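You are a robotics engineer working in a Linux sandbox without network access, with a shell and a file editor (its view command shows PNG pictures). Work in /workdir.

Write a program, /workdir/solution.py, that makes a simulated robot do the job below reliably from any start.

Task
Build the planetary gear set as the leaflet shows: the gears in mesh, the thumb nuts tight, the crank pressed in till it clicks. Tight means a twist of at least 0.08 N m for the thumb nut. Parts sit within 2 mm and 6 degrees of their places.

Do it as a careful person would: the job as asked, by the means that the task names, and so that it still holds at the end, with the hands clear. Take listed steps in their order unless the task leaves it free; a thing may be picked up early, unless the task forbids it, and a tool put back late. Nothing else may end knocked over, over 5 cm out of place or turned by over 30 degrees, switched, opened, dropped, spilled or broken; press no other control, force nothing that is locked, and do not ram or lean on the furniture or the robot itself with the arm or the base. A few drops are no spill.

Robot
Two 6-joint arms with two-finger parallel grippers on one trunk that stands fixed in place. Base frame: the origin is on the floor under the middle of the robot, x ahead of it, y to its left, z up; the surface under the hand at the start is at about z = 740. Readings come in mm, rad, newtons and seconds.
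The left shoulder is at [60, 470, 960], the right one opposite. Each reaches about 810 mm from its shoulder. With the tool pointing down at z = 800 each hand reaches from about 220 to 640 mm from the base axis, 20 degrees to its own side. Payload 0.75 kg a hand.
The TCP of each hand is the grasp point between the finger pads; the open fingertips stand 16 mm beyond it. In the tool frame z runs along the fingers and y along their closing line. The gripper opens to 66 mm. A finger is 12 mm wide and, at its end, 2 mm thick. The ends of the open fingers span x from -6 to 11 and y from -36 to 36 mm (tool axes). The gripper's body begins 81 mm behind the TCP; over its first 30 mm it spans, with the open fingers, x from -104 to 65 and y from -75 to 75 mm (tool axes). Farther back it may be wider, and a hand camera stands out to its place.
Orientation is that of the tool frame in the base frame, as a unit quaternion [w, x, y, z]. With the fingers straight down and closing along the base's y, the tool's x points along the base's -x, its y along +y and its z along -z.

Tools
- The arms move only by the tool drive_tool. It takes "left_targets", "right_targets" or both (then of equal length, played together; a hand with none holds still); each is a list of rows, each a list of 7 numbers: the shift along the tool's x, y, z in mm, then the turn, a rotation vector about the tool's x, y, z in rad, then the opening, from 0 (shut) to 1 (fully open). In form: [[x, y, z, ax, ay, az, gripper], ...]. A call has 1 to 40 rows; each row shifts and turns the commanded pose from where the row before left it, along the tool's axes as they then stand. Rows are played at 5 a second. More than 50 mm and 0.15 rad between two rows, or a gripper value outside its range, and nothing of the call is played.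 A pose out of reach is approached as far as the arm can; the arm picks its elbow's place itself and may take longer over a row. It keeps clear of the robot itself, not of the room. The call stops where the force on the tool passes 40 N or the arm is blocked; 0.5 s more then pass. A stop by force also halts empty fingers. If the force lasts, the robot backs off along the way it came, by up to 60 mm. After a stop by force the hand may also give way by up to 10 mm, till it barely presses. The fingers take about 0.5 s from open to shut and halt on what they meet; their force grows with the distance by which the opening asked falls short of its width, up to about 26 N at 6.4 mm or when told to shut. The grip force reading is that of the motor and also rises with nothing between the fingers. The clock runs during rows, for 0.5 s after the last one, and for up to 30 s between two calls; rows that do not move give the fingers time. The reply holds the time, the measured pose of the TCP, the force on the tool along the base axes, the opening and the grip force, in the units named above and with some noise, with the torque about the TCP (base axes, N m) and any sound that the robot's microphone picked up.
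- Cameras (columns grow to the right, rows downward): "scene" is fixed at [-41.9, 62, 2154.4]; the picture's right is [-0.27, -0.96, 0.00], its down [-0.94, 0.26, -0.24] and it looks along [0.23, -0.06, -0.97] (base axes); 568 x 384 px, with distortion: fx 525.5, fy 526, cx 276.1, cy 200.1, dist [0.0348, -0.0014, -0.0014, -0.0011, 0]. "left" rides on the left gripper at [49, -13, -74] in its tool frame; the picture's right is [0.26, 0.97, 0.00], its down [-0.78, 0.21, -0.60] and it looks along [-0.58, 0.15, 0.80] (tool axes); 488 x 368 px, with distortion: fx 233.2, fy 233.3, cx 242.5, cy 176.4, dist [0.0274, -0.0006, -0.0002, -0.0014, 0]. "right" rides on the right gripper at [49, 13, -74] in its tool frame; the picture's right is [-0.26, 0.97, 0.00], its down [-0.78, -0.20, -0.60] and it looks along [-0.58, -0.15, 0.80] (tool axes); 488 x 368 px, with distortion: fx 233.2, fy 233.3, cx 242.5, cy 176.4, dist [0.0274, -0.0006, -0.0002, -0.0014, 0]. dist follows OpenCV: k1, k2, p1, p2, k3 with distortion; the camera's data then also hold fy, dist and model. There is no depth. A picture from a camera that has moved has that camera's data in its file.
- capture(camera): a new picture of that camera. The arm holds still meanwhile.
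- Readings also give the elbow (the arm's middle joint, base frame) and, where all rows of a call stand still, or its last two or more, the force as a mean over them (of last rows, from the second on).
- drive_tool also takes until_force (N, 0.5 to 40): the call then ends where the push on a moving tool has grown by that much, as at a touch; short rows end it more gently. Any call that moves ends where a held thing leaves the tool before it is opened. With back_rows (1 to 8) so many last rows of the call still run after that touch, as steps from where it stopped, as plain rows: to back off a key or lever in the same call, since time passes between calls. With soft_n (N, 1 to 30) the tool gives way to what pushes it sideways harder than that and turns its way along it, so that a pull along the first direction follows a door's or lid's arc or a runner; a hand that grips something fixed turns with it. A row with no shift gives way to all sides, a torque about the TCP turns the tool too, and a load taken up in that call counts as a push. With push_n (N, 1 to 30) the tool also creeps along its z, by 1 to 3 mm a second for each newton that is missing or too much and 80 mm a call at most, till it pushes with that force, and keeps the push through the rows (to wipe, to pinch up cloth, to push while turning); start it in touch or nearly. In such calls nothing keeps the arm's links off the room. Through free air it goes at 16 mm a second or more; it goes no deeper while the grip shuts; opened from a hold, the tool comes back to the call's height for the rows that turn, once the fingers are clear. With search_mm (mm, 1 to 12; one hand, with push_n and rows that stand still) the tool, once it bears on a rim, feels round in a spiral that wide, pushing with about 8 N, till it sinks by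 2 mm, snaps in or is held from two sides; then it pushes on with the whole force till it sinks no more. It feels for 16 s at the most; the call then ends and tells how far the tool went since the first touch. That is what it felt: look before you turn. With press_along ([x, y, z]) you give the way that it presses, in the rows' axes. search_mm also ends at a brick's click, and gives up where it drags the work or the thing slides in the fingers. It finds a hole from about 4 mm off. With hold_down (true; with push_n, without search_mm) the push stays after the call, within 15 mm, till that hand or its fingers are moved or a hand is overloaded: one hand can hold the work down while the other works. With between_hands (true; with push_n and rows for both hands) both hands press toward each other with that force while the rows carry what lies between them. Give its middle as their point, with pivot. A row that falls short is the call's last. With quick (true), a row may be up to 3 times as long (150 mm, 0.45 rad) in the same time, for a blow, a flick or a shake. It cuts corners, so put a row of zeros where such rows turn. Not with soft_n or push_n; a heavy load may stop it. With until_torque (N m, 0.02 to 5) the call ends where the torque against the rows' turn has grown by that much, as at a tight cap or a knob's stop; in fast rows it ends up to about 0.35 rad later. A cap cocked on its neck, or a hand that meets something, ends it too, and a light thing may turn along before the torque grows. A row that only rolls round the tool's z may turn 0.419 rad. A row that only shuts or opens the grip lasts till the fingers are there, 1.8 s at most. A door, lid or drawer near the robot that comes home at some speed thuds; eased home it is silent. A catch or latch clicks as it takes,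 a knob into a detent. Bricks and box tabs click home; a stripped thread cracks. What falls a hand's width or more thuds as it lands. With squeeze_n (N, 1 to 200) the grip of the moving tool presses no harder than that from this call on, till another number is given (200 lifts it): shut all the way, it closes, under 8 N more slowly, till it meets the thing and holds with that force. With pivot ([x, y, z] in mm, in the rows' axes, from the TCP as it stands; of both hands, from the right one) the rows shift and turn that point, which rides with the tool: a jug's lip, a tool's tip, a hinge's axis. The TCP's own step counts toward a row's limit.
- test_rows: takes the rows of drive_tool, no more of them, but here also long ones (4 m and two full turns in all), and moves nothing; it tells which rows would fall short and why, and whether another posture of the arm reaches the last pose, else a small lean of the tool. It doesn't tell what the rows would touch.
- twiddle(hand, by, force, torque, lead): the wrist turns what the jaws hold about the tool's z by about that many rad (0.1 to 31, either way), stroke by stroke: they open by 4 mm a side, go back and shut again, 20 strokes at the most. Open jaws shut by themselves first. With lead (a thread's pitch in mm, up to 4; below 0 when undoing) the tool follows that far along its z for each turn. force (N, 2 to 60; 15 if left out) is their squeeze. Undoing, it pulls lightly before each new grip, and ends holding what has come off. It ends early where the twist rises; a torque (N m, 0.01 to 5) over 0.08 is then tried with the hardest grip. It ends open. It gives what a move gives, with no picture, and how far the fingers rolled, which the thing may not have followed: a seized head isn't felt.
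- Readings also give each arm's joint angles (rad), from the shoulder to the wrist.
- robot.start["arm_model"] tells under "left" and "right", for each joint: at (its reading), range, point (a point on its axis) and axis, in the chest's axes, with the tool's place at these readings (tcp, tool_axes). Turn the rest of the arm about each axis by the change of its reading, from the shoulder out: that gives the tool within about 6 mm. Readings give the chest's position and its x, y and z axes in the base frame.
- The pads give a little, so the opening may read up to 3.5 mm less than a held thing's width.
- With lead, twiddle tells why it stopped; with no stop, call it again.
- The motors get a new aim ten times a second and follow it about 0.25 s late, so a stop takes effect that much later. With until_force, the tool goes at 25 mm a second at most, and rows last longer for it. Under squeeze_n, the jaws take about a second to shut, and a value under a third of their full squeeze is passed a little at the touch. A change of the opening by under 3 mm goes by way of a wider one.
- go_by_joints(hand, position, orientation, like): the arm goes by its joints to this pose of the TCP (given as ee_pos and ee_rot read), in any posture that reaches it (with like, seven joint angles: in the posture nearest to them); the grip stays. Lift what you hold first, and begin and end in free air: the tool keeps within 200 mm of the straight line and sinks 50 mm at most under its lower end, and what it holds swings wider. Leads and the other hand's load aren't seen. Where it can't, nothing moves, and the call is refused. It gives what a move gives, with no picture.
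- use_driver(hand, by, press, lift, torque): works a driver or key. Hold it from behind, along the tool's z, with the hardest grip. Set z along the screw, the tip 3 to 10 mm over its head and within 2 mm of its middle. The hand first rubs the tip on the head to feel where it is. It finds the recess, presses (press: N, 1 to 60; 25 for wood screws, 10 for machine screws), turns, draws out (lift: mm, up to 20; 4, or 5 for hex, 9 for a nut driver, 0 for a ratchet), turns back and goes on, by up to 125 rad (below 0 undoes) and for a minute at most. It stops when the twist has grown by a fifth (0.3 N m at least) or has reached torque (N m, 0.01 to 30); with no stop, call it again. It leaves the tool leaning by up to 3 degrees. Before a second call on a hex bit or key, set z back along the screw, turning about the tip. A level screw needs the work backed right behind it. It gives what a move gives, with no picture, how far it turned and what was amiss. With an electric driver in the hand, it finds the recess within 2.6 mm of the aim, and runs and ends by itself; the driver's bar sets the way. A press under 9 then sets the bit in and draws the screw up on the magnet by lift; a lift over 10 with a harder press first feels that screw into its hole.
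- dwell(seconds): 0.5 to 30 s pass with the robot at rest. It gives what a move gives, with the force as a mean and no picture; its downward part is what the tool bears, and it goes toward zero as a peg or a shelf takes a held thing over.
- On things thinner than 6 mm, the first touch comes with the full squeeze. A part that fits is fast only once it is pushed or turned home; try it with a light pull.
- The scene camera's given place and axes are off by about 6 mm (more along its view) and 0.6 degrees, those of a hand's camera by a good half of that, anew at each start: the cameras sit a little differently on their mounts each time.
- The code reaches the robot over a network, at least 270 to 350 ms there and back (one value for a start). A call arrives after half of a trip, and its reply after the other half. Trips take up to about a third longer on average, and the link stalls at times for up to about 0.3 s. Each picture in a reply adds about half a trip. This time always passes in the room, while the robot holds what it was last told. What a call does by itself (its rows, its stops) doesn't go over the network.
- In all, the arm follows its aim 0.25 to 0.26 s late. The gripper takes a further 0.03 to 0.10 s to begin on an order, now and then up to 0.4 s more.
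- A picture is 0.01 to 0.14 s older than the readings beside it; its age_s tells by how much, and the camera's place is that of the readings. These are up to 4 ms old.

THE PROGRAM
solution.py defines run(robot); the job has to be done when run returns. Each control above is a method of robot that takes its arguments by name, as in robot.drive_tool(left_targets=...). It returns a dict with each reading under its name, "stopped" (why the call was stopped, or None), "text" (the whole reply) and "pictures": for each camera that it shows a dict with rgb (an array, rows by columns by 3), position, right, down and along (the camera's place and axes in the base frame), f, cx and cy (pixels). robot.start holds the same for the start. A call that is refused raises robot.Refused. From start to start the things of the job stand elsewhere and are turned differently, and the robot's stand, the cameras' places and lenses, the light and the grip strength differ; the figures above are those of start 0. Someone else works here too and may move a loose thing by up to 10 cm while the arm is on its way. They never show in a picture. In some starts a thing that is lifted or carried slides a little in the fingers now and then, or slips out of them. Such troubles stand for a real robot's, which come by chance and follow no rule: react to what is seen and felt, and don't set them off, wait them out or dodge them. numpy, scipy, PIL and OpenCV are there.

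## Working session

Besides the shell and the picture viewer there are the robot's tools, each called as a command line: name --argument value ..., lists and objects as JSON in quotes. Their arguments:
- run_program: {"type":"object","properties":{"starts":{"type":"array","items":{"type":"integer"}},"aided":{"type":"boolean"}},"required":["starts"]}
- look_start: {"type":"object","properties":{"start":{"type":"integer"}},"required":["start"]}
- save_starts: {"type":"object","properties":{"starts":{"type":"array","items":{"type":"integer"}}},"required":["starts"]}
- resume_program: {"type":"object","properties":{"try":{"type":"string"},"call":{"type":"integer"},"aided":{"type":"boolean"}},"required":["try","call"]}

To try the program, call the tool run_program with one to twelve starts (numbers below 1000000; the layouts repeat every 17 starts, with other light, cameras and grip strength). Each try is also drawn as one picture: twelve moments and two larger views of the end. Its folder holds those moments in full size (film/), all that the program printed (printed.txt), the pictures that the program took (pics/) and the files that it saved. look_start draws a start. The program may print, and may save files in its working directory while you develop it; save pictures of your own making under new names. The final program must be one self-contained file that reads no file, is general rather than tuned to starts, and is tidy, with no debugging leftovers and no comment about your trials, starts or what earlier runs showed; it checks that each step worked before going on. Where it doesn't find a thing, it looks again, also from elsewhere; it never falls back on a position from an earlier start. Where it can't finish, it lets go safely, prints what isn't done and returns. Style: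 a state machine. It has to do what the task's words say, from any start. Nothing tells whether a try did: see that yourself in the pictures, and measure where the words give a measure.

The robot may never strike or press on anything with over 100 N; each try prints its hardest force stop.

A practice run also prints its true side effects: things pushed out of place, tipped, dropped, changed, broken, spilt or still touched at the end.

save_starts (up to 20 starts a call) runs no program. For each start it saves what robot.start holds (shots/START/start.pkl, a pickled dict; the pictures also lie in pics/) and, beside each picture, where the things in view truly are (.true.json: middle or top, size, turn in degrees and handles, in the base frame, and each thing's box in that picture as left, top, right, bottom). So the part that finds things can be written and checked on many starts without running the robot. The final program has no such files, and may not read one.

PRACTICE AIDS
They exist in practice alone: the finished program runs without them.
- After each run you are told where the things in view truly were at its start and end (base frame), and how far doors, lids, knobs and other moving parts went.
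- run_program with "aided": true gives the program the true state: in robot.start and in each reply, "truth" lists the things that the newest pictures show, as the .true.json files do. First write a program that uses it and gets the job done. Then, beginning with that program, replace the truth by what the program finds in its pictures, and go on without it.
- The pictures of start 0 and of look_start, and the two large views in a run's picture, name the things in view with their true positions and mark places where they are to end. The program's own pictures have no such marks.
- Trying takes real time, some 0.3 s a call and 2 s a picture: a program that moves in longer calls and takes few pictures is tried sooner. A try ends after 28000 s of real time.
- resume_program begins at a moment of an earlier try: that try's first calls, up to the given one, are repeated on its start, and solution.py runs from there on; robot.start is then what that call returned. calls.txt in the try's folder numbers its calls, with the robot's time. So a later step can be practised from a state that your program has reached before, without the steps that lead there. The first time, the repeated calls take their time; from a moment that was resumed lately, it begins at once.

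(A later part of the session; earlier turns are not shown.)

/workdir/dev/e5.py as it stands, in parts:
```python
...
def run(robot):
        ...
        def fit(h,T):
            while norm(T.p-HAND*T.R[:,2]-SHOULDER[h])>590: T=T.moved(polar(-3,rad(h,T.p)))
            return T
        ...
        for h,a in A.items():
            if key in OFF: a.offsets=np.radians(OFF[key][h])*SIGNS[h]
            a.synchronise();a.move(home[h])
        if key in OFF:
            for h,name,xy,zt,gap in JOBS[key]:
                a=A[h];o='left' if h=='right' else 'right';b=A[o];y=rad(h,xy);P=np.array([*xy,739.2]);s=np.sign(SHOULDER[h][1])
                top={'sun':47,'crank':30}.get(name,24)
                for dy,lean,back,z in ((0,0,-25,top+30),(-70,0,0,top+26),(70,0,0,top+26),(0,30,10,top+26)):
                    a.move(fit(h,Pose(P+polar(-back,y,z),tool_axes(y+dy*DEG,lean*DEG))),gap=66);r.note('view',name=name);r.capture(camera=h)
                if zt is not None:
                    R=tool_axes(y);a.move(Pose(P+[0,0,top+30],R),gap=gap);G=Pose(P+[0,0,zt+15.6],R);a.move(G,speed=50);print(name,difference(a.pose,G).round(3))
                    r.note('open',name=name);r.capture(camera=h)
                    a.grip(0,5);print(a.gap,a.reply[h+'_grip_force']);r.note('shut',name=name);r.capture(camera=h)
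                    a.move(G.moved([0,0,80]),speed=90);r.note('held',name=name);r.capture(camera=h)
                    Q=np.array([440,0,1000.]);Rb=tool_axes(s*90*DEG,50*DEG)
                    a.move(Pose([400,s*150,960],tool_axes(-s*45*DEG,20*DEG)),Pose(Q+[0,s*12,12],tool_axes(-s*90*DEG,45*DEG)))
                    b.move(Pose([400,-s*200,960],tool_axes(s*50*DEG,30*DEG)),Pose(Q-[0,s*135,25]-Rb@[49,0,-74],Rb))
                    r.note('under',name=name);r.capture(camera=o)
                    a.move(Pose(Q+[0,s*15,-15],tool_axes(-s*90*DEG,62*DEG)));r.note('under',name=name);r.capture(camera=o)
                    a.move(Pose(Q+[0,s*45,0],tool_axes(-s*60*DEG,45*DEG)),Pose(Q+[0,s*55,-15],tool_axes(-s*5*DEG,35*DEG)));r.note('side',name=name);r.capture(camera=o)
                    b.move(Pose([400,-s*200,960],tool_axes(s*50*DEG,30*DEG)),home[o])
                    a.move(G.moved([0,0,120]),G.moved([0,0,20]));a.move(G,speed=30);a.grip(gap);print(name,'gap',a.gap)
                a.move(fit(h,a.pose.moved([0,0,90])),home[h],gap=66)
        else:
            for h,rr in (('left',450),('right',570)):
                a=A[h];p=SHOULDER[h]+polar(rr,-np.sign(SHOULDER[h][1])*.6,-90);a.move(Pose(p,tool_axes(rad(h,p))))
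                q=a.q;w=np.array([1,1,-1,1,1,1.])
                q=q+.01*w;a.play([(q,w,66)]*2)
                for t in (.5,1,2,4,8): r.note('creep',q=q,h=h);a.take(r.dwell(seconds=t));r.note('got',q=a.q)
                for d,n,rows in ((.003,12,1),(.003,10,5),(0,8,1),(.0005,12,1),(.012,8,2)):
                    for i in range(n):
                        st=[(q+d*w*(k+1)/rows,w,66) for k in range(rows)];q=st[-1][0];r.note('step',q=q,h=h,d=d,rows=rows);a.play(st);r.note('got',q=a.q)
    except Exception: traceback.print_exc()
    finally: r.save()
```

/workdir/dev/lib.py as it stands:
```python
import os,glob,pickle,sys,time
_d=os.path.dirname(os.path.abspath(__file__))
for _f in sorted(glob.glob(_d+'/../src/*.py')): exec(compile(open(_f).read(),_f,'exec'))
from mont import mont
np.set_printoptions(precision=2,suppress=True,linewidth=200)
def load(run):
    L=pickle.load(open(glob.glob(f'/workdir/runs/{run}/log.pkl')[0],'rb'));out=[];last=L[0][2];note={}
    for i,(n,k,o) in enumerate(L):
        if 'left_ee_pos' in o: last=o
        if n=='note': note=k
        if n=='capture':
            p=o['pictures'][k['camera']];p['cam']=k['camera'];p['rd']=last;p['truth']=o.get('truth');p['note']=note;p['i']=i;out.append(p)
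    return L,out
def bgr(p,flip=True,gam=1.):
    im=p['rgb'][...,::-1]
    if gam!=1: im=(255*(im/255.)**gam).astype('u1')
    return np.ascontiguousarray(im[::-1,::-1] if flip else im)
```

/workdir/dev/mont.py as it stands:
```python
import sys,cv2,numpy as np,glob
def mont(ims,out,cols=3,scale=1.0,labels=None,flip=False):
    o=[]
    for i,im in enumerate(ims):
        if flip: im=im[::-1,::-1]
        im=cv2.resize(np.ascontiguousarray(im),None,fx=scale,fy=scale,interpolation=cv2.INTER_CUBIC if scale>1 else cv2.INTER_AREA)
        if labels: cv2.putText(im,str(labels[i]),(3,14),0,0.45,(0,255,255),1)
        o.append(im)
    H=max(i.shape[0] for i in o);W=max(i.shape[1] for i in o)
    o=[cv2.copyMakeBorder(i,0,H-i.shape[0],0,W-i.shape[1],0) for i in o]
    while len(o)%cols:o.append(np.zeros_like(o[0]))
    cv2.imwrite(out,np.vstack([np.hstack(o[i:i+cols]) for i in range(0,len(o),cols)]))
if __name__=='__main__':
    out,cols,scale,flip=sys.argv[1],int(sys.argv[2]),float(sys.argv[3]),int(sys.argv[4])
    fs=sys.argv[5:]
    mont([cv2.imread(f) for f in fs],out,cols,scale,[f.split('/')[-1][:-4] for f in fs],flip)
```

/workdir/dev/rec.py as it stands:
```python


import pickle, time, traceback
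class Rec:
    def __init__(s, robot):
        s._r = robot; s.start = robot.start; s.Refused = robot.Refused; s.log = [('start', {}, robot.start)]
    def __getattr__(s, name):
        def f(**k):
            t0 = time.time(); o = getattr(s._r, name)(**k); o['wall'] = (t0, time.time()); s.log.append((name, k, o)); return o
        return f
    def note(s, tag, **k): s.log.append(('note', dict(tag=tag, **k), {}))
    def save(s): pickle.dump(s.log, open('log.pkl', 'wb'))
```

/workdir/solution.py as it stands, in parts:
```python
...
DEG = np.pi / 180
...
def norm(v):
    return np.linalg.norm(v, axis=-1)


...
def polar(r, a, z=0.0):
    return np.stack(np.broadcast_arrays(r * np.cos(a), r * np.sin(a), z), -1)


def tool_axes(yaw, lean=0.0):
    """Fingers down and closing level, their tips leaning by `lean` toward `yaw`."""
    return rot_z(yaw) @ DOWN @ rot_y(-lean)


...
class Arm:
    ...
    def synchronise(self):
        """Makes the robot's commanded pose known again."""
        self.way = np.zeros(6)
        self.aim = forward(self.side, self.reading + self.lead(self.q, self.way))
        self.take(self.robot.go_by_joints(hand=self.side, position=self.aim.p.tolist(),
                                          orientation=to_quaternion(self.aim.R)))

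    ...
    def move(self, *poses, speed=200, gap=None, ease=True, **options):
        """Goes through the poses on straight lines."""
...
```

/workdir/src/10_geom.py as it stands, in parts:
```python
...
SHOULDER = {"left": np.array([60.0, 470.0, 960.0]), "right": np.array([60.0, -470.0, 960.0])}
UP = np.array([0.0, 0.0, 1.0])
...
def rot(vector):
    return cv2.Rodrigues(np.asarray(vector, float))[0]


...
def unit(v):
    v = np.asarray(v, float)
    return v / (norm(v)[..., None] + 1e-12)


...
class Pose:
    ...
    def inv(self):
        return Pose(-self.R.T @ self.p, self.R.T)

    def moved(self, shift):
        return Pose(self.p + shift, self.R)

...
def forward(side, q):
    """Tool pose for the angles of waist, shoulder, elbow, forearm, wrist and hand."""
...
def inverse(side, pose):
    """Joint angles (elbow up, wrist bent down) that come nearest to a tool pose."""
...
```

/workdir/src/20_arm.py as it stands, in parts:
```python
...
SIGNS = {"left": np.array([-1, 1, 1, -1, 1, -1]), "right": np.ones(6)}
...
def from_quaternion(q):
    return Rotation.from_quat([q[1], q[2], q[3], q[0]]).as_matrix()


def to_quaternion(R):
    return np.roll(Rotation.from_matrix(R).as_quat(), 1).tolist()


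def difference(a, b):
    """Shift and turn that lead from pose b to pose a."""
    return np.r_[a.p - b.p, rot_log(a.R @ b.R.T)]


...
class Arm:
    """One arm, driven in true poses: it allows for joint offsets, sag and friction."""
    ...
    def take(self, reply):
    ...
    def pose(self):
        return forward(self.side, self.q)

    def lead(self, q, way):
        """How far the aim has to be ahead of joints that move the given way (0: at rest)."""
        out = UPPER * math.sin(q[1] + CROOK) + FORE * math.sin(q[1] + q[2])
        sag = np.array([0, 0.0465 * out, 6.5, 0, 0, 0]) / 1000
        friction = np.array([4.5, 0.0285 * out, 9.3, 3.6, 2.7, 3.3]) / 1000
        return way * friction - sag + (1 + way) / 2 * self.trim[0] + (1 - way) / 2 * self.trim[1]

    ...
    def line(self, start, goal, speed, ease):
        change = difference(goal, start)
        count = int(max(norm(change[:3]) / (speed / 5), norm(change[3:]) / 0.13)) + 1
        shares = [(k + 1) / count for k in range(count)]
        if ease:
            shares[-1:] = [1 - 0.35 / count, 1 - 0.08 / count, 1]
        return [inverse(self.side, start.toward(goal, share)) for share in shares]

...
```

```bash
cd /workdir && cat > /tmp/h.py <<'EOF'
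import sys,itertools; sys.path.insert(0,'dev')
from lib import *
L,P=load('007_start1')
class R0: start=L[0][2]
A={h:Arm(R0,h) for h in SHOULDER}
seq={h:[] for h in A};tp=0
for n,k,o in L[1:]:
    if n=='note': continue
    for h in A:
        A[h].take(o);seq[h].append((n,k,A[h].q,o['time']-tp))
    tp=o['time']
rd=lambda x,q:np.round(np.array(x)/q)*q if q else np.array(x)
def sim(h,rp,rr,ap,aq,keep,jq=0,tau=15):
    a=A[h];res=[];aim=None;first=None
    for n,k,qm,dt in seq[h]:
        if n=='go_by_joints' and k['hand']==h: aim=Pose(k['position'],from_quaternion(k['orientation']));q=qm;c=inverse(h,aim)
        if aim is None: continue
        mine=n=='drive_tool' and h+'_targets' in k
        if mine:
            for r in k[h+'_targets']:
                aim=aim@Pose(rd(r[:3],rp),rot(rd(r[3:6],rr)))
                T=Pose(rd(aim.p,ap),from_quaternion(rd(to_quaternion(aim.R),aq)))
                if keep==2: aim=T
                c=rd(inverse(h,T),jq);q=np.clip(q,c-a.lead(q,np.ones(6)),c-a.lead(q,-np.ones(6)))
            if keep: aim=T
        q=q+(c-a.lead(q,np.zeros(6))-q)*(1-np.exp(-dt/tau))
        if mine: res.append(difference(forward(h,qm),forward(h,q))*[1,1,1,1000,1000,1000])
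    return np.array(res)
if __name__=='__main__':
  out=[]
  for p in itertools.product((0,.1),(0,.001,.0001),(0,.1,1),(0,.001,.0001),(0,1),(0,.001534)):
    r=[np.diff(sim(h,*p),axis=0) for h in A];r=np.vstack(r).std(0)/1.414;out.append((r[:3].sum()*5+r[3:].sum(),p,r))
  out.sort(key=lambda x:x[0])
  for o in out[:8]+out[-2:]+[o for o in out if not any(o[1])]: print(o)
EOF
python /tmp/h.py
```

```text
(np.float64(14.073938906631879), (0.1, 0.001, 0.1, 0.0001, 1, 0), array([0.42, 0.45, 0.64, 2.36, 2.68, 1.53]))
(np.float64(14.091687993585431), (0.1, 0.001, 0.1, 0, 1, 0), array([0.42, 0.45, 0.63, 2.35, 2.71, 1.53]))
(np.float64(14.110879122315083), (0.1, 0.0001, 0.1, 0.0001, 1, 0), array([0.41, 0.45, 0.66, 2.3 , 2.64, 1.55]))
(np.float64(14.150471111209225), (0.1, 0, 0.1, 0.0001, 1, 0), array([0.41, 0.45, 0.67, 2.31, 2.64, 1.56]))
(np.float64(14.16151067817508), (0, 0.0001, 0, 0.0001, 1, 0.001534), array([0.41, 0.47, 0.66, 2.32, 2.59, 1.59]))
(np.float64(14.172716692040165), (0.1, 0, 0.1, 0, 1, 0), array([0.41, 0.45, 0.67, 2.31, 2.64, 1.55]))
(np.float64(14.184891230644855), (0.1, 0.0001, 0.1, 0, 1, 0), array([0.41, 0.46, 0.67, 2.31, 2.65, 1.55]))
(np.float64(14.201400759189148), (0.1, 0, 0, 0.001, 0, 0), array([0.41, 0.46, 0.66, 2.32, 2.7 , 1.52]))
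(np.float64(16.23743877651664), (0, 0.0001, 1, 0, 0, 0.001534), array([0.5 , 0.56, 0.82, 2.4 , 2.91, 1.56]))
(np.float64(16.30115779575268), (0, 0.001, 1, 0, 1, 0.001534), array([0.54, 0.57, 0.74, 2.5 , 2.97, 1.56]))
(np.float64(14.388304362023554), (0, 0, 0, 0, 0, 0), array([0.42, 0.46, 0.69, 2.31, 2.67, 1.55]))
```

```bash
cd /workdir && python - <<'EOF'
s=open('dev/e5.py').read()
s=s.replace("""                    a.move(fit(h,Pose(P+polar(-back""","""                    while lean>0 and (lambda q:q[4]<.35 or abs(q[3])>1.5)(inverse(h,Pose(P+polar(-back,y,z),tool_axes(y,lean*DEG)))): lean-=2
                    a.move(fit(h,Pose(P+polar(-back""")
i=s.index("            for h,rr in");j=s.index("    except Exception")
s=s[:i]+"""            h='left';a=A[h];p=SHOULDER[h]+polar(420,0,-60);a.move(Pose(p,tool_axes(0)));a.synchronise()
            T={479:[([0,0,0,0,0,.001],50),([0,0,0,0,0,.01],30),([0,-.2,0,0,0,0],50),([0,-2,0,0,0,0],30)],534:[([0,0,.2,0,0,0],50),([0,0,2,0,0,0],20),([.2,0,0,0,0,0],50),([2,0,0,0,0,0],30)],471:[([0,-.04,0,0,0,.0004],-12),([0,-.26,0,0,0,.0026],-10),([0,-.3,0,0,0,.003],-10)]}[key]
            for row,n in T:
                row=np.array(row,float);big=row/max(norm(row[:3])/12,norm(row[3:])/.02);r.drive_tool(left_targets=[big.round(3).tolist()+[1]]);r.note('seq',row=row,n=n)
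                for i in range(abs(n)): r.drive_tool(left_targets=[row.tolist()+[1]]*(20 if n<0 else 1))
                r.note('end')
            if key==471:
                r.note('joints')
                for i in range(20): r.go_by_joints(hand=h,position=[480,330-2*i,900-2*i],orientation=to_quaternion(tool_axes(-.01*i)))
"""+s[j:]
open('dev/e5.py','w').write(s)
EOF
cat src/*.py dev/rec.py dev/e5.py > solution.py
```

```text
(no output)
```

run_program --starts '[3,6,15,1,2,4]' --aided true

```text
start 3: the program ran to its end; ended at 135 s after 67 calls; force stops 0; side effects: none; picture: runs/008_start3/film.png
truly, at the start (base frame, mm): gear set base middle [388.0, 29.0, 775.0], turned -96.0 degrees; ball bearing middle [306.0, 321.0, 756.0], turned -90.0 degrees; ball bearing middle [306.0, 276.0, 756.0], turned -90.0 degrees; ball bearing middle [306.0, 231.0, 756.0], turned -90.0 degrees; ball bearing middle [306.0, 186.0, 756.0], turned -90.0 degrees; ring gear middle [418.0, -140.0, 747.0], turned -175.0 degrees; planet gear middle [245.0, -154.0, 751.0], turned 72.0 degrees; spacer sleeve middle [530.0, 229.0, 753.0], turned 91.0 degrees; planet gear middle [405.0, -306.0, 751.0], turned 31.0 degrees; spacer sleeve middle [516.0, -22.0, 753.0], turned 99.0 degrees; planet gear middle [315.0, -326.0, 751.0], turned 151.0 degrees; spacer sleeve middle [273.0, 380.0, 753.0], turned 109.0 degrees; guide roller middle [465.0, 171.0, 750.0], turned -78.0 degrees; guide roller middle [249.0, 271.0, 750.0], turned -83.0 degrees; guide roller middle [225.0, 342.0, 750.0], turned -175.0 degrees; sun gear middle [500.0, 320.0, 763.0], turned -49.0 degrees
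truly, at the end (base frame, mm): gear set base middle [388.0, 29.0, 775.0], turned -96.0 degrees; ball bearing middle [306.0, 321.0, 756.0], turned -90.0 degrees; ball bearing middle [306.0, 276.0, 756.0], turned -90.0 degrees; ball bearing middle [306.0, 231.0, 756.0], turned -90.0 degrees; ball bearing middle [306.0, 186.0, 756.0], turned -90.0 degrees; ring gear middle [418.0, -140.0, 747.0], turned -175.0 degrees; planet gear middle [245.0, -154.0, 751.0], turned 72.0 degrees; spacer sleeve middle [530.0, 229.0, 753.0], turned 91.0 degrees; planet gear middle [405.0, -306.0, 751.0], turned 31.0 degrees; spacer sleeve middle [516.0, -22.0, 753.0], turned 99.0 degrees; planet gear middle [315.0, -326.0, 751.0], turned 151.0 degrees; spacer sleeve middle [271.0, 381.0, 753.0], turned 108.0 degrees; guide roller middle [465.0, 171.0, 750.0], turned -78.0 degrees; guide roller middle [249.0, 271.0, 750.0], turned -83.0 degrees; guide roller middle [225.0, 342.0, 750.0], turned -175.0 degrees; sun gear middle [499.0, 319.0, 763.0], turned -50.0 degrees
sun [-0.432 -0.377  0.875  0.001  0.001  0.002]
16.9 30.1
sun gap 44.8
sleeve [ 0.479  0.568  0.749  0.003 -0.003 -0.   ]
11.9 29.4
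sleeve gap 34.9

start 6: the program ran to its end; ended at 173 s after 85 calls; force stops 0; side effects: none; picture: runs/008_start6/film.png
truly, at the start (base frame, mm): gear set base middle [414.0, 2.0, 775.0], turned -87.0 degrees; ball bearing middle [461.0, 281.0, 756.0], turned -76.0 degrees; ball bearing middle [473.0, 238.0, 756.0], turned -76.0 degrees; ball bearing middle [484.0, 194.0, 756.0], turned -76.0 degrees; ball bearing middle [495.0, 151.0, 756.0], turned -76.0 degrees; ring gear middle [483.0, -186.0, 747.0], turned 144.0 degrees; planet gear middle [283.0, -168.0, 751.0], turned -144.0 degrees; spacer sleeve middle [348.0, 376.0, 753.0], turned 40.0 degrees; planet gear middle [250.0, -72.0, 751.0], turned 151.0 degrees; spacer sleeve middle [296.0, 58.0, 753.0], turned -154.0 degrees; planet gear middle [337.0, -278.0, 751.0], turned 16.0 degrees; spacer sleeve middle [392.0, 357.0, 753.0], turned -54.0 degrees; guide roller middle [298.0, 330.0, 750.0], turned 148.0 degrees; guide roller middle [585.0, -2.0, 750.0], turned -152.0 degrees; guide roller middle [243.0, 57.0, 750.0], turned 108.0 degrees; sun gear middle [238.0, 169.0, 763.0], turned -45.0 degrees
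truly, at the end (base frame, mm): gear set base middle [414.0, 2.0, 775.0], turned -87.0 degrees; ball bearing middle [469.0, 280.0, 756.0], turned -91.0 degrees; ball bearing middle [473.0, 238.0, 756.0], turned -76.0 degrees; ball bearing middle [484.0, 194.0, 756.0], turned -76.0 degrees; ball bearing middle [495.0, 151.0, 756.0], turned -76.0 degrees; ring gear middle [483.0, -186.0, 747.0], turned 144.0 degrees; planet gear middle [330.0, -75.0, 751.0], turned -168.0 degrees; spacer sleeve middle [348.0, 376.0, 753.0], turned 40.0 degrees; planet gear middle [250.0, -72.0, 751.0], turned 151.0 degrees; spacer sleeve middle [296.0, 58.0, 753.0], turned -154.0 degrees; planet gear middle [337.0, -278.0, 751.0], turned 16.0 degrees; spacer sleeve middle [392.0, 357.0, 753.0], turned -54.0 degrees; guide roller middle [301.0, 328.0, 750.0], turned 151.0 degrees; guide roller middle [585.0, -2.0, 750.0], turned -152.0 degrees; guide roller middle [243.0, 57.0, 750.0], turned 108.0 degrees; sun gear middle [238.0, 169.0, 763.0], turned -45.0 degrees
planet [-0.662 -0.726 -0.27   0.002 -0.001  0.004]
0.0 25.0
planet gap 65.9
roller [-4.050e-01  1.006e+00  1.790e+00 -1.000e-03 -0.000e+00 -1.000e-03]
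25.4 33.4
roller gap 50.3
bearing [-2.472e+00  4.070e-01  2.410e-01 -1.000e-03  0.000e+00 -1.000e-03]
19.1 32.8
bearing gap 39.8

start 15: the program ran to its end; ended at 167 s after 76 calls; force stops 0; side effects: none; picture: runs/008_start15/film.png
truly, at the start (base frame, mm): gear set base middle [423.0, 27.0, 775.0], turned -178.0 degrees; ball bearing middle [411.0, 286.0, 756.0], turned -88.0 degrees; ball bearing middle [412.0, 241.0, 756.0], turned -88.0 degrees; ball bearing middle [414.0, 196.0, 756.0], turned -88.0 degrees; ball bearing middle [415.0, 151.0, 756.0], turned -88.0 degrees; ring gear middle [517.0, -157.0, 747.0], turned -77.0 degrees; planet gear middle [229.0, -321.0, 751.0], turned -48.0 degrees; spacer sleeve middle [467.0, 184.0, 759.0], turned 97.0 degrees; planet gear middle [350.0, -365.0, 751.0], turned -3.0 degrees; spacer sleeve middle [360.0, 135.0, 753.0], turned 10.0 degrees; spacer sleeve middle [290.0, 330.0, 753.0], turned -14.0 degrees; guide roller middle [514.0, 382.0, 750.0], turned 147.0 degrees; guide roller middle [218.0, 307.0, 750.0], turned -29.0 degrees; guide roller middle [601.0, 185.0, 750.0], turned -1.0 degrees; sun gear middle [317.0, 209.0, 763.0], turned -104.0 degrees; spider plate middle [344.0, -155.0, 744.0], turned -89.0 degrees
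truly, at the end (base frame, mm): gear set base middle [423.0, 27.0, 775.0], turned -178.0 degrees; ball bearing middle [411.0, 286.0, 756.0], turned -88.0 degrees; ball bearing middle [414.0, 196.0, 756.0], turned -88.0 degrees; ring gear middle [517.0, -157.0, 747.0], turned -77.0 degrees; planet gear middle [229.0, -321.0, 751.0], turned -48.0 degrees; spacer sleeve middle [467.0, 184.0, 759.0], turned 97.0 degrees; planet gear middle [350.0, -365.0, 751.0], turned -3.0 degrees; planet gear middle [472.0, -312.0, 751.0], turned 78.0 degrees; spacer sleeve middle [290.0, 330.0, 753.0], turned -14.0 degrees; guide roller middle [514.0, 382.0, 750.0], turned 147.0 degrees; guide roller middle [218.0, 307.0, 750.0], turned -29.0 degrees; guide roller middle [601.0, 185.0, 750.0], turned -1.0 degrees; sun gear middle [317.0, 209.0, 763.0], turned -104.0 degrees; spider plate middle [344.0, -155.0, 744.0], turned -89.0 degrees; thumb nut middle [257.0, -125.0, 747.0], turned -154.0 degrees; crank middle [552.0, 99.0, 750.0], turned -6.0 degrees
nut [ 0.302 -0.072  0.977 -0.    -0.004  0.002]
23.0 33.0
nut gap 45.0
nut [-8.900e-02 -1.383e+00  3.170e-01 -4.000e-03  1.000e-03  3.000e-03]
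22.5 32.9
nut gap 45.5

start 1: the program ran to its end; ended at 178 s after 170 calls; force stops 0; side effects: none; picture: runs/008_start1/film.png
truly, at the start (base frame, mm): gear set base middle [479.0, 29.0, 775.0], turned -84.0 degrees; ball bearing middle [452.0, 364.0, 756.0], turned -92.0 degrees; ball bearing middle [451.0, 319.0, 756.0], turned -92.0 degrees; ball bearing middle [450.0, 274.0, 756.0], turned -92.0 degrees; ball bearing middle [449.0, 229.0, 756.0], turned -92.0 degrees; ring gear middle [508.0, -142.0, 747.0], turned -100.0 degrees; planet gear middle [377.0, -165.0, 751.0], turned 174.0 degrees; spacer sleeve middle [413.0, 152.0, 753.0], turned 75.0 degrees; planet gear middle [288.0, -126.0, 751.0], turned 96.0 degrees; spacer sleeve middle [630.0, 144.0, 753.0], turned 4.0 degrees; planet gear middle [616.0, 2.0, 751.0], turned -78.0 degrees; spacer sleeve middle [285.0, 298.0, 753.0], turned -4.0 degrees; guide roller middle [393.0, 422.0, 750.0], turned 169.0 degrees; guide roller middle [615.0, 317.0, 750.0], turned -72.0 degrees; guide roller middle [389.0, 242.0, 750.0], turned 170.0 degrees; sun gear middle [292.0, 143.0, 763.0], turned 109.0 degrees
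truly, at the end (base frame, mm): gear set base middle [479.0, 29.0, 775.0], turned -84.0 degrees; ball bearing middle [452.0, 364.0, 756.0], turned -92.0 degrees; ball bearing middle [451.0, 319.0, 756.0], turned -92.0 degrees; ball bearing middle [450.0, 274.0, 756.0], turned -92.0 degrees; ball bearing middle [449.0, 229.0, 756.0], turned -92.0 degrees; ring gear middle [508.0, -142.0, 747.0], turned -100.0 degrees; planet gear middle [377.0, -165.0, 751.0], turned 174.0 degrees; spacer sleeve middle [413.0, 152.0, 753.0], turned 75.0 degrees; planet gear middle [288.0, -126.0, 751.0], turned 96.0 degrees; spacer sleeve middle [630.0, 144.0, 753.0], turned 4.0 degrees; planet gear middle [616.0, 2.0, 751.0], turned -78.0 degrees; spacer sleeve middle [285.0, 298.0, 753.0], turned -4.0 degrees; guide roller middle [393.0, 422.0, 750.0], turned 169.0 degrees; guide roller middle [615.0, 317.0, 750.0], turned -72.0 degrees; guide roller middle [389.0, 242.0, 750.0], turned 170.0 degrees; sun gear middle [292.0, 143.0, 763.0], turned 109.0 degrees

start 2: the program ran to its end; ended at 171 s after 160 calls; force stops 0; side effects: none; picture: runs/008_start2/film.png
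truly, at the start (base frame, mm): gear set base middle [534.0, 91.0, 775.0], turned -85.0 degrees; ball bearing middle [504.0, 402.0, 756.0], turned -90.0 degrees; ball bearing middle [504.0, 357.0, 756.0], turned -90.0 degrees; ball bearing middle [504.0, 313.0, 756.0], turned -92.0 degrees; ball bearing middle [504.0, 268.0, 756.0], turned -90.0 degrees; ring gear middle [622.0, -101.0, 747.0], turned -116.0 degrees; planet gear middle [427.0, 269.0, 751.0], turned 20.0 degrees; spacer sleeve middle [669.0, 210.0, 753.0], turned 54.0 degrees; planet gear middle [524.0, -247.0, 751.0], turned 67.0 degrees; spacer sleeve middle [680.0, 130.0, 753.0], turned -133.0 degrees; planet gear middle [459.0, -52.0, 751.0], turned 25.0 degrees; spacer sleeve middle [551.0, 370.0, 759.0], turned 104.0 degrees; guide roller middle [352.0, 162.0, 750.0], turned -170.0 degrees; guide roller middle [391.0, -20.0, 750.0], turned 7.0 degrees; guide roller middle [398.0, 354.0, 750.0], turned -5.0 degrees; sun gear middle [608.0, 214.0, 763.0], turned 48.0 degrees
truly, at the end (base frame, mm): gear set base middle [534.0, 91.0, 775.0], turned -85.0 degrees; ball bearing middle [504.0, 402.0, 756.0], turned -90.0 degrees; ball bearing middle [504.0, 357.0, 756.0], turned -90.0 degrees; ball bearing middle [504.0, 313.0, 756.0], turned -92.0 degrees; ball bearing middle [504.0, 268.0, 756.0], turned -90.0 degrees; ring gear middle [622.0, -101.0, 747.0], turned -116.0 degrees; planet gear middle [427.0, 269.0, 751.0], turned 20.0 degrees; spacer sleeve middle [669.0, 210.0, 753.0], turned 54.0 degrees; planet gear middle [524.0, -247.0, 751.0], turned 67.0 degrees; spacer sleeve middle [680.0, 130.0, 753.0], turned -133.0 degrees; planet gear middle [459.0, -52.0, 751.0], turned 25.0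 degrees; spacer sleeve middle [551.0, 370.0, 759.0], turned 104.0 degrees; guide roller middle [352.0, 162.0, 750.0], turned -170.0 degrees; guide roller middle [391.0, -20.0, 750.0], turned 7.0 degrees; guide roller middle [398.0, 354.0, 750.0], turned -5.0 degrees; sun gear middle [608.0, 214.0, 763.0], turned 48.0 degrees

start 4: the program ran to its end; ended at 195 s after 61 calls; force stops 0; side effects: none; picture: runs/008_start4/film.png
truly, at the start (base frame, mm): gear set base middle [471.0, -11.0, 775.0], turned -89.0 degrees; ball bearing middle [454.0, 302.0, 756.0], turned -90.0 degrees; ball bearing middle [454.0, 257.0, 756.0], turned -90.0 degrees; ball bearing middle [454.0, 212.0, 756.0], turned -90.0 degrees; ball bearing middle [454.0, 167.0, 756.0], turned -90.0 degrees; ring gear middle [465.0, -222.0, 747.0], turned 136.0 degrees; planet gear middle [611.0, 10.0, 751.0], turned 135.0 degrees; spacer sleeve middle [609.0, 235.0, 753.0], turned -36.0 degrees; planet gear middle [432.0, -364.0, 751.0], turned 7.0 degrees; spacer sleeve middle [376.0, 344.0, 753.0], turned 165.0 degrees; planet gear middle [454.0, -440.0, 751.0], turned 124.0 degrees; spacer sleeve middle [349.0, -31.0, 753.0], turned 58.0 degrees; guide roller middle [314.0, 105.0, 750.0], turned -65.0 degrees; guide roller middle [340.0, -101.0, 750.0], turned 67.0 degrees; guide roller middle [286.0, 219.0, 750.0], turned -15.0 degrees; sun gear middle [681.0, 139.0, 763.0], turned 107.0 degrees
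truly, at the end (base frame, mm): gear set base middle [471.0, -11.0, 775.0], turned -89.0 degrees; ball bearing middle [454.0, 302.0, 756.0], turned -90.0 degrees; ball bearing middle [454.0, 257.0, 756.0], turned -90.0 degrees; ball bearing middle [454.0, 212.0, 756.0], turned -90.0 degrees; ball bearing middle [454.0, 167.0, 756.0], turned -90.0 degrees; ring gear middle [465.0, -222.0, 747.0], turned 136.0 degrees; planet gear middle [611.0, 10.0, 751.0], turned 135.0 degrees; spacer sleeve middle [609.0, 235.0, 753.0], turned -36.0 degrees; planet gear middle [432.0, -364.0, 751.0], turned 7.0 degrees; spacer sleeve middle [376.0, 344.0, 753.0], turned 165.0 degrees; planet gear middle [454.0, -440.0, 751.0], turned 124.0 degrees; spacer sleeve middle [349.0, -31.0, 753.0], turned 58.0 degrees; guide roller middle [314.0, 105.0, 750.0], turned -65.0 degrees; guide roller middle [340.0, -101.0, 750.0], turned 67.0 degrees; guide roller middle [286.0, 219.0, 750.0], turned -15.0 degrees; sun gear middle [681.0, 139.0, 763.0], turned 107.0 degrees
```

```bash
cd /workdir && python - <<'EOF'
import sys; sys.path.insert(0,'dev')
from lib import *
class R0: pass
W=1700;im=np.full((11*95,W,3),255,'u1');row_i=0
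for s in (1,2,4):
    L,P=load(f'008_start{s}');R0.start=L[0][2];a=Arm(R0,'left');cur=None
    for n,k,o in L:
        if n in('drive_tool','go_by_joints'): a.take(o)
        if n=='note' and k['tag']=='seq': cur=k;aim=a.pose;E=[];Q=[]
        elif n=='drive_tool' and cur:
            for r in k['left_targets']: aim=aim@Pose(r[:3],rot(r[3:6]))
            E.append(difference(a.pose,aim)*[1,1,1,1000,1000,1000]);Q.append((a.q-inverse('left',aim))*1000)
        elif n=='note' and k['tag']=='end':
            E=np.array(E);Q=np.array(Q);y0=row_i*95+47
            for j,(D,sc) in enumerate(((E[:,:3],12),(E[:,3:],3),(Q[:,:3],4),(Q[:,3:],3))):
                cv2.line(im,(j*425,y0),(j*425+410,y0),(200,200,200))
                for c in range(3): cv2.polylines(im,[np.c_[j*425+8*np.arange(len(D)),y0-sc*D[:,c]].astype('i4')],False,[(0,0,255),(0,160,0),(255,0,0)][c],1,cv2.LINE_AA)
            cv2.putText(im,str(cur['row'].tolist()),(0,y0-35),0,.4,(0,0,0));row_i+=1
            if s==4: print(cur['row'],E[-1])
            cur=None
        elif n=='go_by_joints' and s==4 and k['position'][0]==480: print((difference(a.pose,Pose(k['position'],from_quaternion(k['orientation'])))*[1,1,1,1000,1000,1000]).round(1),o['time'])
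cv2.imwrite('v/a.png',im)
EOF
```

```text
[ 0.   -0.04  0.    0.    0.    0.  ] [-0.15  7.83  1.    1.11 -1.29  9.15]
[ 0.   -0.26  0.    0.    0.    0.  ] [-3.   -6.24 -3.44 -0.21 13.02 -5.69]
[ 0.  -0.3  0.   0.   0.   0. ] [ 0.94 -0.4   1.25 -2.06 -2.22  7.36]
[-4.4  3.6 -7.2  7.1 21.3 -7.6] 173.6
[-4.3  3.9 -7.1  8.1 24.4  3.5] 174.7
[-3.1  3.4 -5.8  4.2 18.1 11. ] 175.8
[-3.   3.1 -5.2  6.9 15.1 11. ] 176.9
[-3.7  3.5 -6.6  3.2 22.7 10.7] 178.0
[-4.5  4.1 -7.1  8.3 28.  11.9] 179.2
[-2.2  3.1 -5.3  4.4 12.9 15.3] 180.3
[-3.9  3.5 -6.3  9.7 20.8 11.5] 181.4
[-2.   3.2 -5.   5.3 10.4 11.5] 182.5
[-3.3  3.7 -6.4  8.1 17.8 12.8] 183.8
[-3.4  3.6 -5.8  9.  15.4 12.1] 184.8
[-2.7  3.9 -5.3  5.5 12.7 11.5] 186.1
[-4.6  4.1 -7.7  9.2 23.5 13. ] 187.2
[-4.4  5.  -7.   8.7 23.  11.1] 188.3
[-3.9  4.2 -7.   6.3 19.9 10.9] 189.4
[-5.   3.8 -7.2 10.3 21.6 11.1] 190.6
[-4.4  4.3 -7.   7.1 19.1  7.3] 191.8
[-5.5  3.8 -7.1 11.5 21.2  8.6] 193.0
[-4.4  4.9 -6.6  9.9 19.6 11.2] 194.1
[-4.7  4.8 -7.1 10.4 20.1 13.4] 195.2
```

View /workdir/v/a.png

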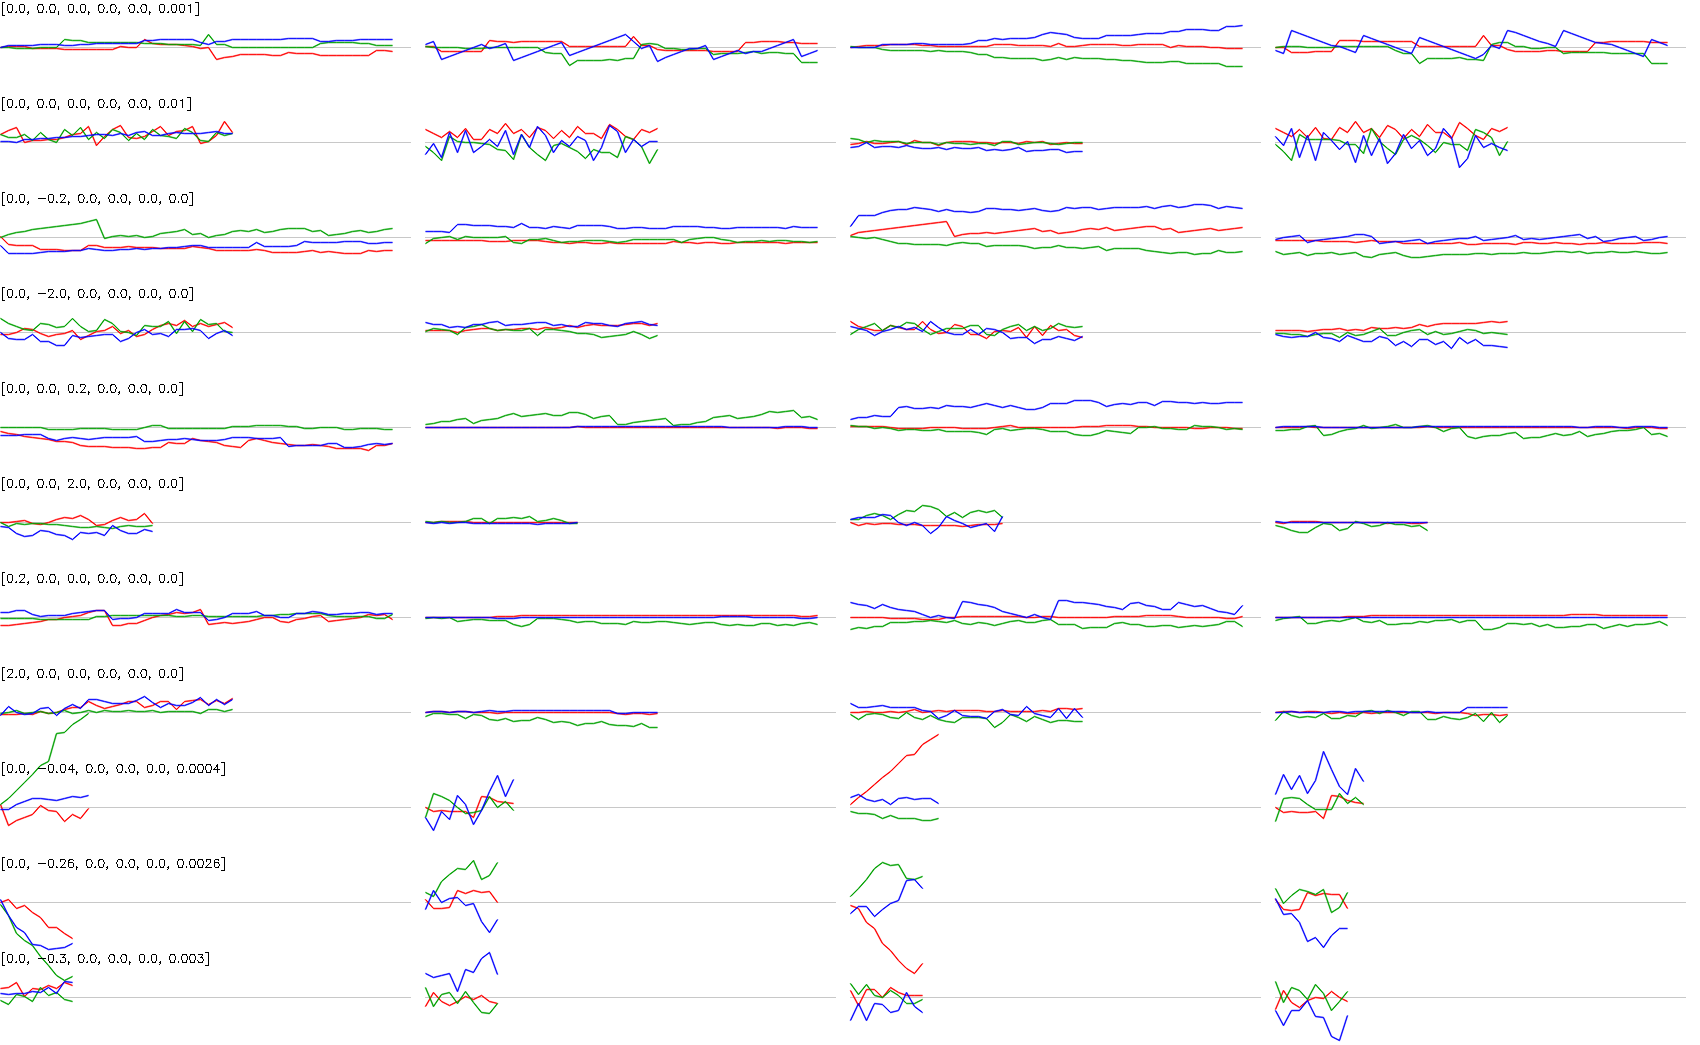

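```bash
cd /workdir && python - <<'EOF'
import sys; sys.path.insert(0,'dev')
from lib import *
class R0: pass
for s,sel in ((1,(0,1,2)),(2,(2,))):
    L,P=load(f'008_start{s}');R0.start=L[0][2];a=Arm(R0,'left');cur=None;i=0
    for n,k,o in L:
        if n in('drive_tool','go_by_joints'): a.take(o)
        if n=='note' and k['tag']=='seq': cur=k;Q=[a.q];T=[o0['time']]
        elif n=='drive_tool' and cur: Q.append(a.q);T.append(o['time'])
        elif n=='note' and k['tag']=='end':
            if i in sel:
                D=np.diff(Q,axis=0)*1000;print(cur['row'].tolist())
                for j in ((3,4,5) if cur['row'][5] else (0,) if s==1 else (1,2,4)): print(j+1,' '.join(f'{x:.0f}' if cur['row'][5] else f'{x:.1f}' for x in D[:,j]).replace('-0 ','0 '))
            cur=None;i+=1
        if 'time' in o: o0=o
print(L[-2][2]['text'])
EOF
```

```text
[0.0, 0.0, 0.0, 0.0, 0.0, 0.001]
4 0 0 -2 0 0 0 0 0 4 0 0 0 0 0 0 0 0 0 -2 0 0 0 0 0 0 0 4 -3 0 -1 -1 0 0 0 0 0 0 0 0 0 3 0 0 0 0 0 0 0 0 0
5 0 0 0 0 0 0 0 0 0 0 0 0 0 0 0 -1 -1 0 -3 2 0 0 0 0 -1 0 0 6 1 0 -1 0 -1 0 0 0 -2 0 0 0 0 0 0 0 0 0 0 -3 0 0
6 0 0 8 0 0 0 0 0 1 0 0 7 0 0 0 0 0 0 6 0 0 0 0 0 0 0 2 4 0 7 0 0 0 0 1 0 6 0 0 0 0 1 1 0 0 0 0 7 0 0
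[0.0, 0.0, 0.0, 0.0, 0.0, 0.01]
4 5 -1 -1 2 -2 3 -4 0 4 -2 4 -4 2 -3 4 -1 -3 3 -2 4 -3 0 -2 5 -2 -2 -1 4 -1 1
5 -1 -2 -3 9 -2 0 0 0 0 -1 0 -3 8 -4 -2 -2 5 1 -1 -2 -2 3 0 0 -2 7 -1 -2 -6 5
6 12 7 16 0 18 2 19 7 7 13 3 19 3 16 2 13 16 5 13 5 12 17 7 0 13 17 6 11 9 9
[0.0, -0.2, 0.0, 0.0, 0.0, 0.0]
1 -0.0 0.1 -0.0 -0.2 -0.3 -0.2 -0.2 -0.2 -0.2 -0.2 -0.2 -0.2 -0.2 -4.2 -0.0 -0.2 -0.4 -0.3 -0.6 -0.4 -0.0 -0.2 -0.2 -0.3 -1.1 -0.2 -1.4 -0.0 -0.2 -0.0 -0.2 -0.8 0.0 -1.0 -0.2 -0.1 -0.2 -0.4 -0.4 -1.2 -0.2 -1.6 -0.2 -0.2 -0.0 -0.2 -1.2 -0.2 0.0 -0.2
[0.2, 0.0, 0.0, 0.0, 0.0, 0.0]
2 -3.5 -0.2 -0.6 -0.1 -0.4 0.3 -0.3 -0.5 -0.3 -0.6 -0.3 -0.8 -0.6 -0.2 -1.2 -0.6 -0.1 -0.7 -1.0 -0.0 -0.1 -0.3 -1.0 -0.4 -0.1 -0.1 -1.8 -0.7 -0.5 -1.4 -0.4 -0.4 -0.4 0.4 -0.2 -1.0 -0.6 -1.1 -0.4 -0.3 -0.4 -1.0 -0.2 -0.3 -0.7 -0.3 -0.1 0.1 -0.3 -1.8
3 4.5 0.4 0.6 0.2 1.9 0.2 0.2 0.8 0.6 0.2 0.2 1.2 0.6 0.4 5.2 0.8 0.2 0.8 0.3 -0.0 0.2 0.5 0.3 1.6 0.2 0.2 5.8 0.8 0.4 0.9 0.5 0.8 0.2 0.7 0.4 2.5 1.0 0.2 0.5 0.2 0.8 2.7 0.4 0.2 1.1 0.2 0.2 0.6 0.2 3.1
5 -1.6 0.2 -0.1 0.1 -2.8 -0.1 0.2 -0.1 -0.7 0.4 0.2 -1.9 -0.5 0.2 -1.8 -0.2 0.1 -0.4 0.1 -0.5 0.1 -0.2 0.1 -1.3 0.1 -0.4 -3.1 -0.4 0.1 0.9 -0.2 -0.5 -0.3 -1.2 0.2 -1.4 -0.4 0.1 -0.2 0.2 -0.5 -1.5 0.2 0.2 -0.9 0.2 -0.4 0.1 0.2 -1.8
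time: 171.3
left_ee_pos: [387.1, 471.7, 826.0]
left_ee_rot: [-0.003, 0.0, 1.0, 0.0]
left_ft_force: [6.9, 0.6, -2.9]
left_ft_torque: [-0.02, 0.1, -0.05]
left_finger_gap: 66.0
left_grip_force: 0.0
left_joint angles: [-0.005, 0.206, 0.0, 2.168, -0.002, 0.773, -0.005]
left_elbow: [180.0, 471.0, 1241.0]
right_ee_pos: [328.6, -331.8, 960.8]
right_ee_rot: [0.002, 0.001, 1.0, 0.003]
right_ft_force: [0.0, -0.5, 0.6]
right_ft_torque: [0.01, 0.0, -0.03]
right_finger_gap: 66.0
right_grip_force: 0.0
right_joint angles: [0.475, -0.131, 0.0, 2.059, 0.003, 1.21, 0.475]
right_elbow: [77.9, -461.1, 1265.0]
left joints allow a turn about the tool's z of: [2.967, -2.967]
chest position: [-0.1, -0.1, 960.1]
chest axes: [[1.0, 0.0, 0.0], [0.0, 1.0, 0.0], [0.0, 0.0, 1.0]]
```

```bash
cd /workdir
cat > dev/cal0.py <<'EOF'
CAL={(3,'left'):([-1.22,-0.38,0.75,2.74,-0.3,0.96],[-3.32,2.2,4.24,-0.05,0.01,-0.06]),(3,'right'):([-1.19,-0.17,0.06,0.89,2.12,-2.67],[3.09,0.77,2.74,-0.4,-0.01,-0.03]),
(6,'left'):([1.16,-0.25,0.53,-2.32,-1.5,5.34],[1.87,0.69,-0.22,0.08,-0.02,-0.12]),(6,'right'):([0.19,-0.11,0.22,0.02,-0.56,0.67],[-3.57,-3.34,5.21,-0.07,0.,0.08]),
(11,'left'):([0.12,-0.23,0.27,0.56,-1.,-2.36],[-0.44,1.73,1.3,-0.43,-0.62,0.01]),(11,'right'):([-0.15,0.2,-0.08,-0.65,0.76,3.26],[2.06,0.54,-3.75,0.22,0.07,0.02]),
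(15,'left'):([1.29,0.55,-0.72,-2.36,-0.73,-1.58],[-1.68,0.21,2.33,-0.31,-0.37,0.05]),(15,'right'):([-0.11,0.09,-0.1,-0.49,0.9,-2.51],[-0.1,-2.48,-0.6,-0.09,0.,0.02])}
def campose(pic): return Pose(pic['position'],Rotation.from_matrix(np.array([pic['right'],pic['down'],pic['along']]).T).as_matrix())
def nominal(st,h):
    m=st['arm_model'][h];return Pose(np.array(m['tcp'])+[0,0,960],Rotation.from_matrix(np.array(m['tool_axes']).T).as_matrix()).inv()@campose(st['pictures'][h])
_st=pickle.load(open('/workdir/shots/0/start.pkl','rb'))
MN={h:nominal(_st,h) for h in SHOULDER}
def truetool(s,pic):
    h=pic['cam'];return forward(h,inverse(h,campose(pic)@MN[h].inv())+np.radians(CAL[s,h][0])*SIGNS[h]).moved([0,0,.77])
def truecam(s,pic):
    h=pic['cam'];dq,m=CAL[s,h]
    return truetool(s,pic)@Pose(MN[h].p+m[:3],rot(np.radians(m[3:]))@MN[h].R)
def proj(pic,T,P):
    Q=T.inv()(P);z=np.maximum(Q[...,2],1);x=np.clip(Q[...,0]/z,-3,3);y=np.clip(Q[...,1]/z,-3,3);k1,k2,p1,p2,_=pic['dist'];r=x*x+y*y;g=1+k1*r+k2*r*r
    return np.stack([(x*g+2*p1*x*y+p2*(r+2*x*x))*pic['f']+pic['cx'],(y*g+p1*(r+2*y*y)+2*p2*x*y)*pic['fy']+pic['cy']],-1)
def ortho(pic,T,o,ex,ey,hw,hh,k=6,gam=.7,grid=10):
    P=np.array(o)+np.arange(-hw,hw,1/k)[None,:,None]*np.array(ex)-np.arange(-hh,hh,1/k)[:,None,None]*np.array(ey)
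    im=cv2.remap(bgr(pic,False,gam),proj(pic,T,P).astype('f4'),None,cv2.INTER_CUBIC)
    if grid:
      for x in range(-hw//grid*grid,hw,grid):
        for y in range(-hh//grid*grid,hh,grid): cv2.drawMarker(im,(int((x+hw)*k),int((y+hh)*k)),(0,0,255) if x==0 or y==0 else (255,255,0),cv2.MARKER_CROSS,4)
    return im
def face(pic,T,o,hw,k,up=UP,**kw):
    d=unit(o-T.p);ex=unit(np.cross(d,up));return ortho(pic,T,o,ex,np.cross(ex,d),hw,hw,k,**kw)
EOF
python - <<'EOF'
import sys; sys.path.insert(0,'dev')
from lib import *
exec(open('dev/cal0.py').read())
POS={(3,'sun'):(499,319),(3,'sleeve'):(273,380),(6,'roller'):(298,330),(6,'bearing'):(461,281),(15,'nut'):(255,-124)}
Z={'sun':(23,25,30),'sleeve':(13,12,20),'roller':(10,8,20),'bearing':(16,12,20),'nut':(7,3,20)}
ims=[]
for (s,name),xy in POS.items():
    L,P=load(f'008_start{s}');zc,zt,hw=Z[name]
    for i,p in enumerate([p for p in P if p['note']['name']==name][:10]):
        if i in(1,2,5): continue
        T=truecam(s,p);tag=p['note']['tag'];o=np.array([*xy,740+zc])
        if tag in('held','under','side'):
            h=p['cam'] if tag=='held' else 'left' if p['cam']=='right' else 'right'
            class R0: start=p['rd']
            a=Arm(R0,h);a.offsets=np.radians(CAL[s,h][0])*SIGNS[h];o=a.pose([0,0,15.6+zt-zc])
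        ims.append(face(p,T,o,hw,120/hw,grid=0))
mont(ims,'v/a.png',7)
EOF
```

```text
(no output)
```

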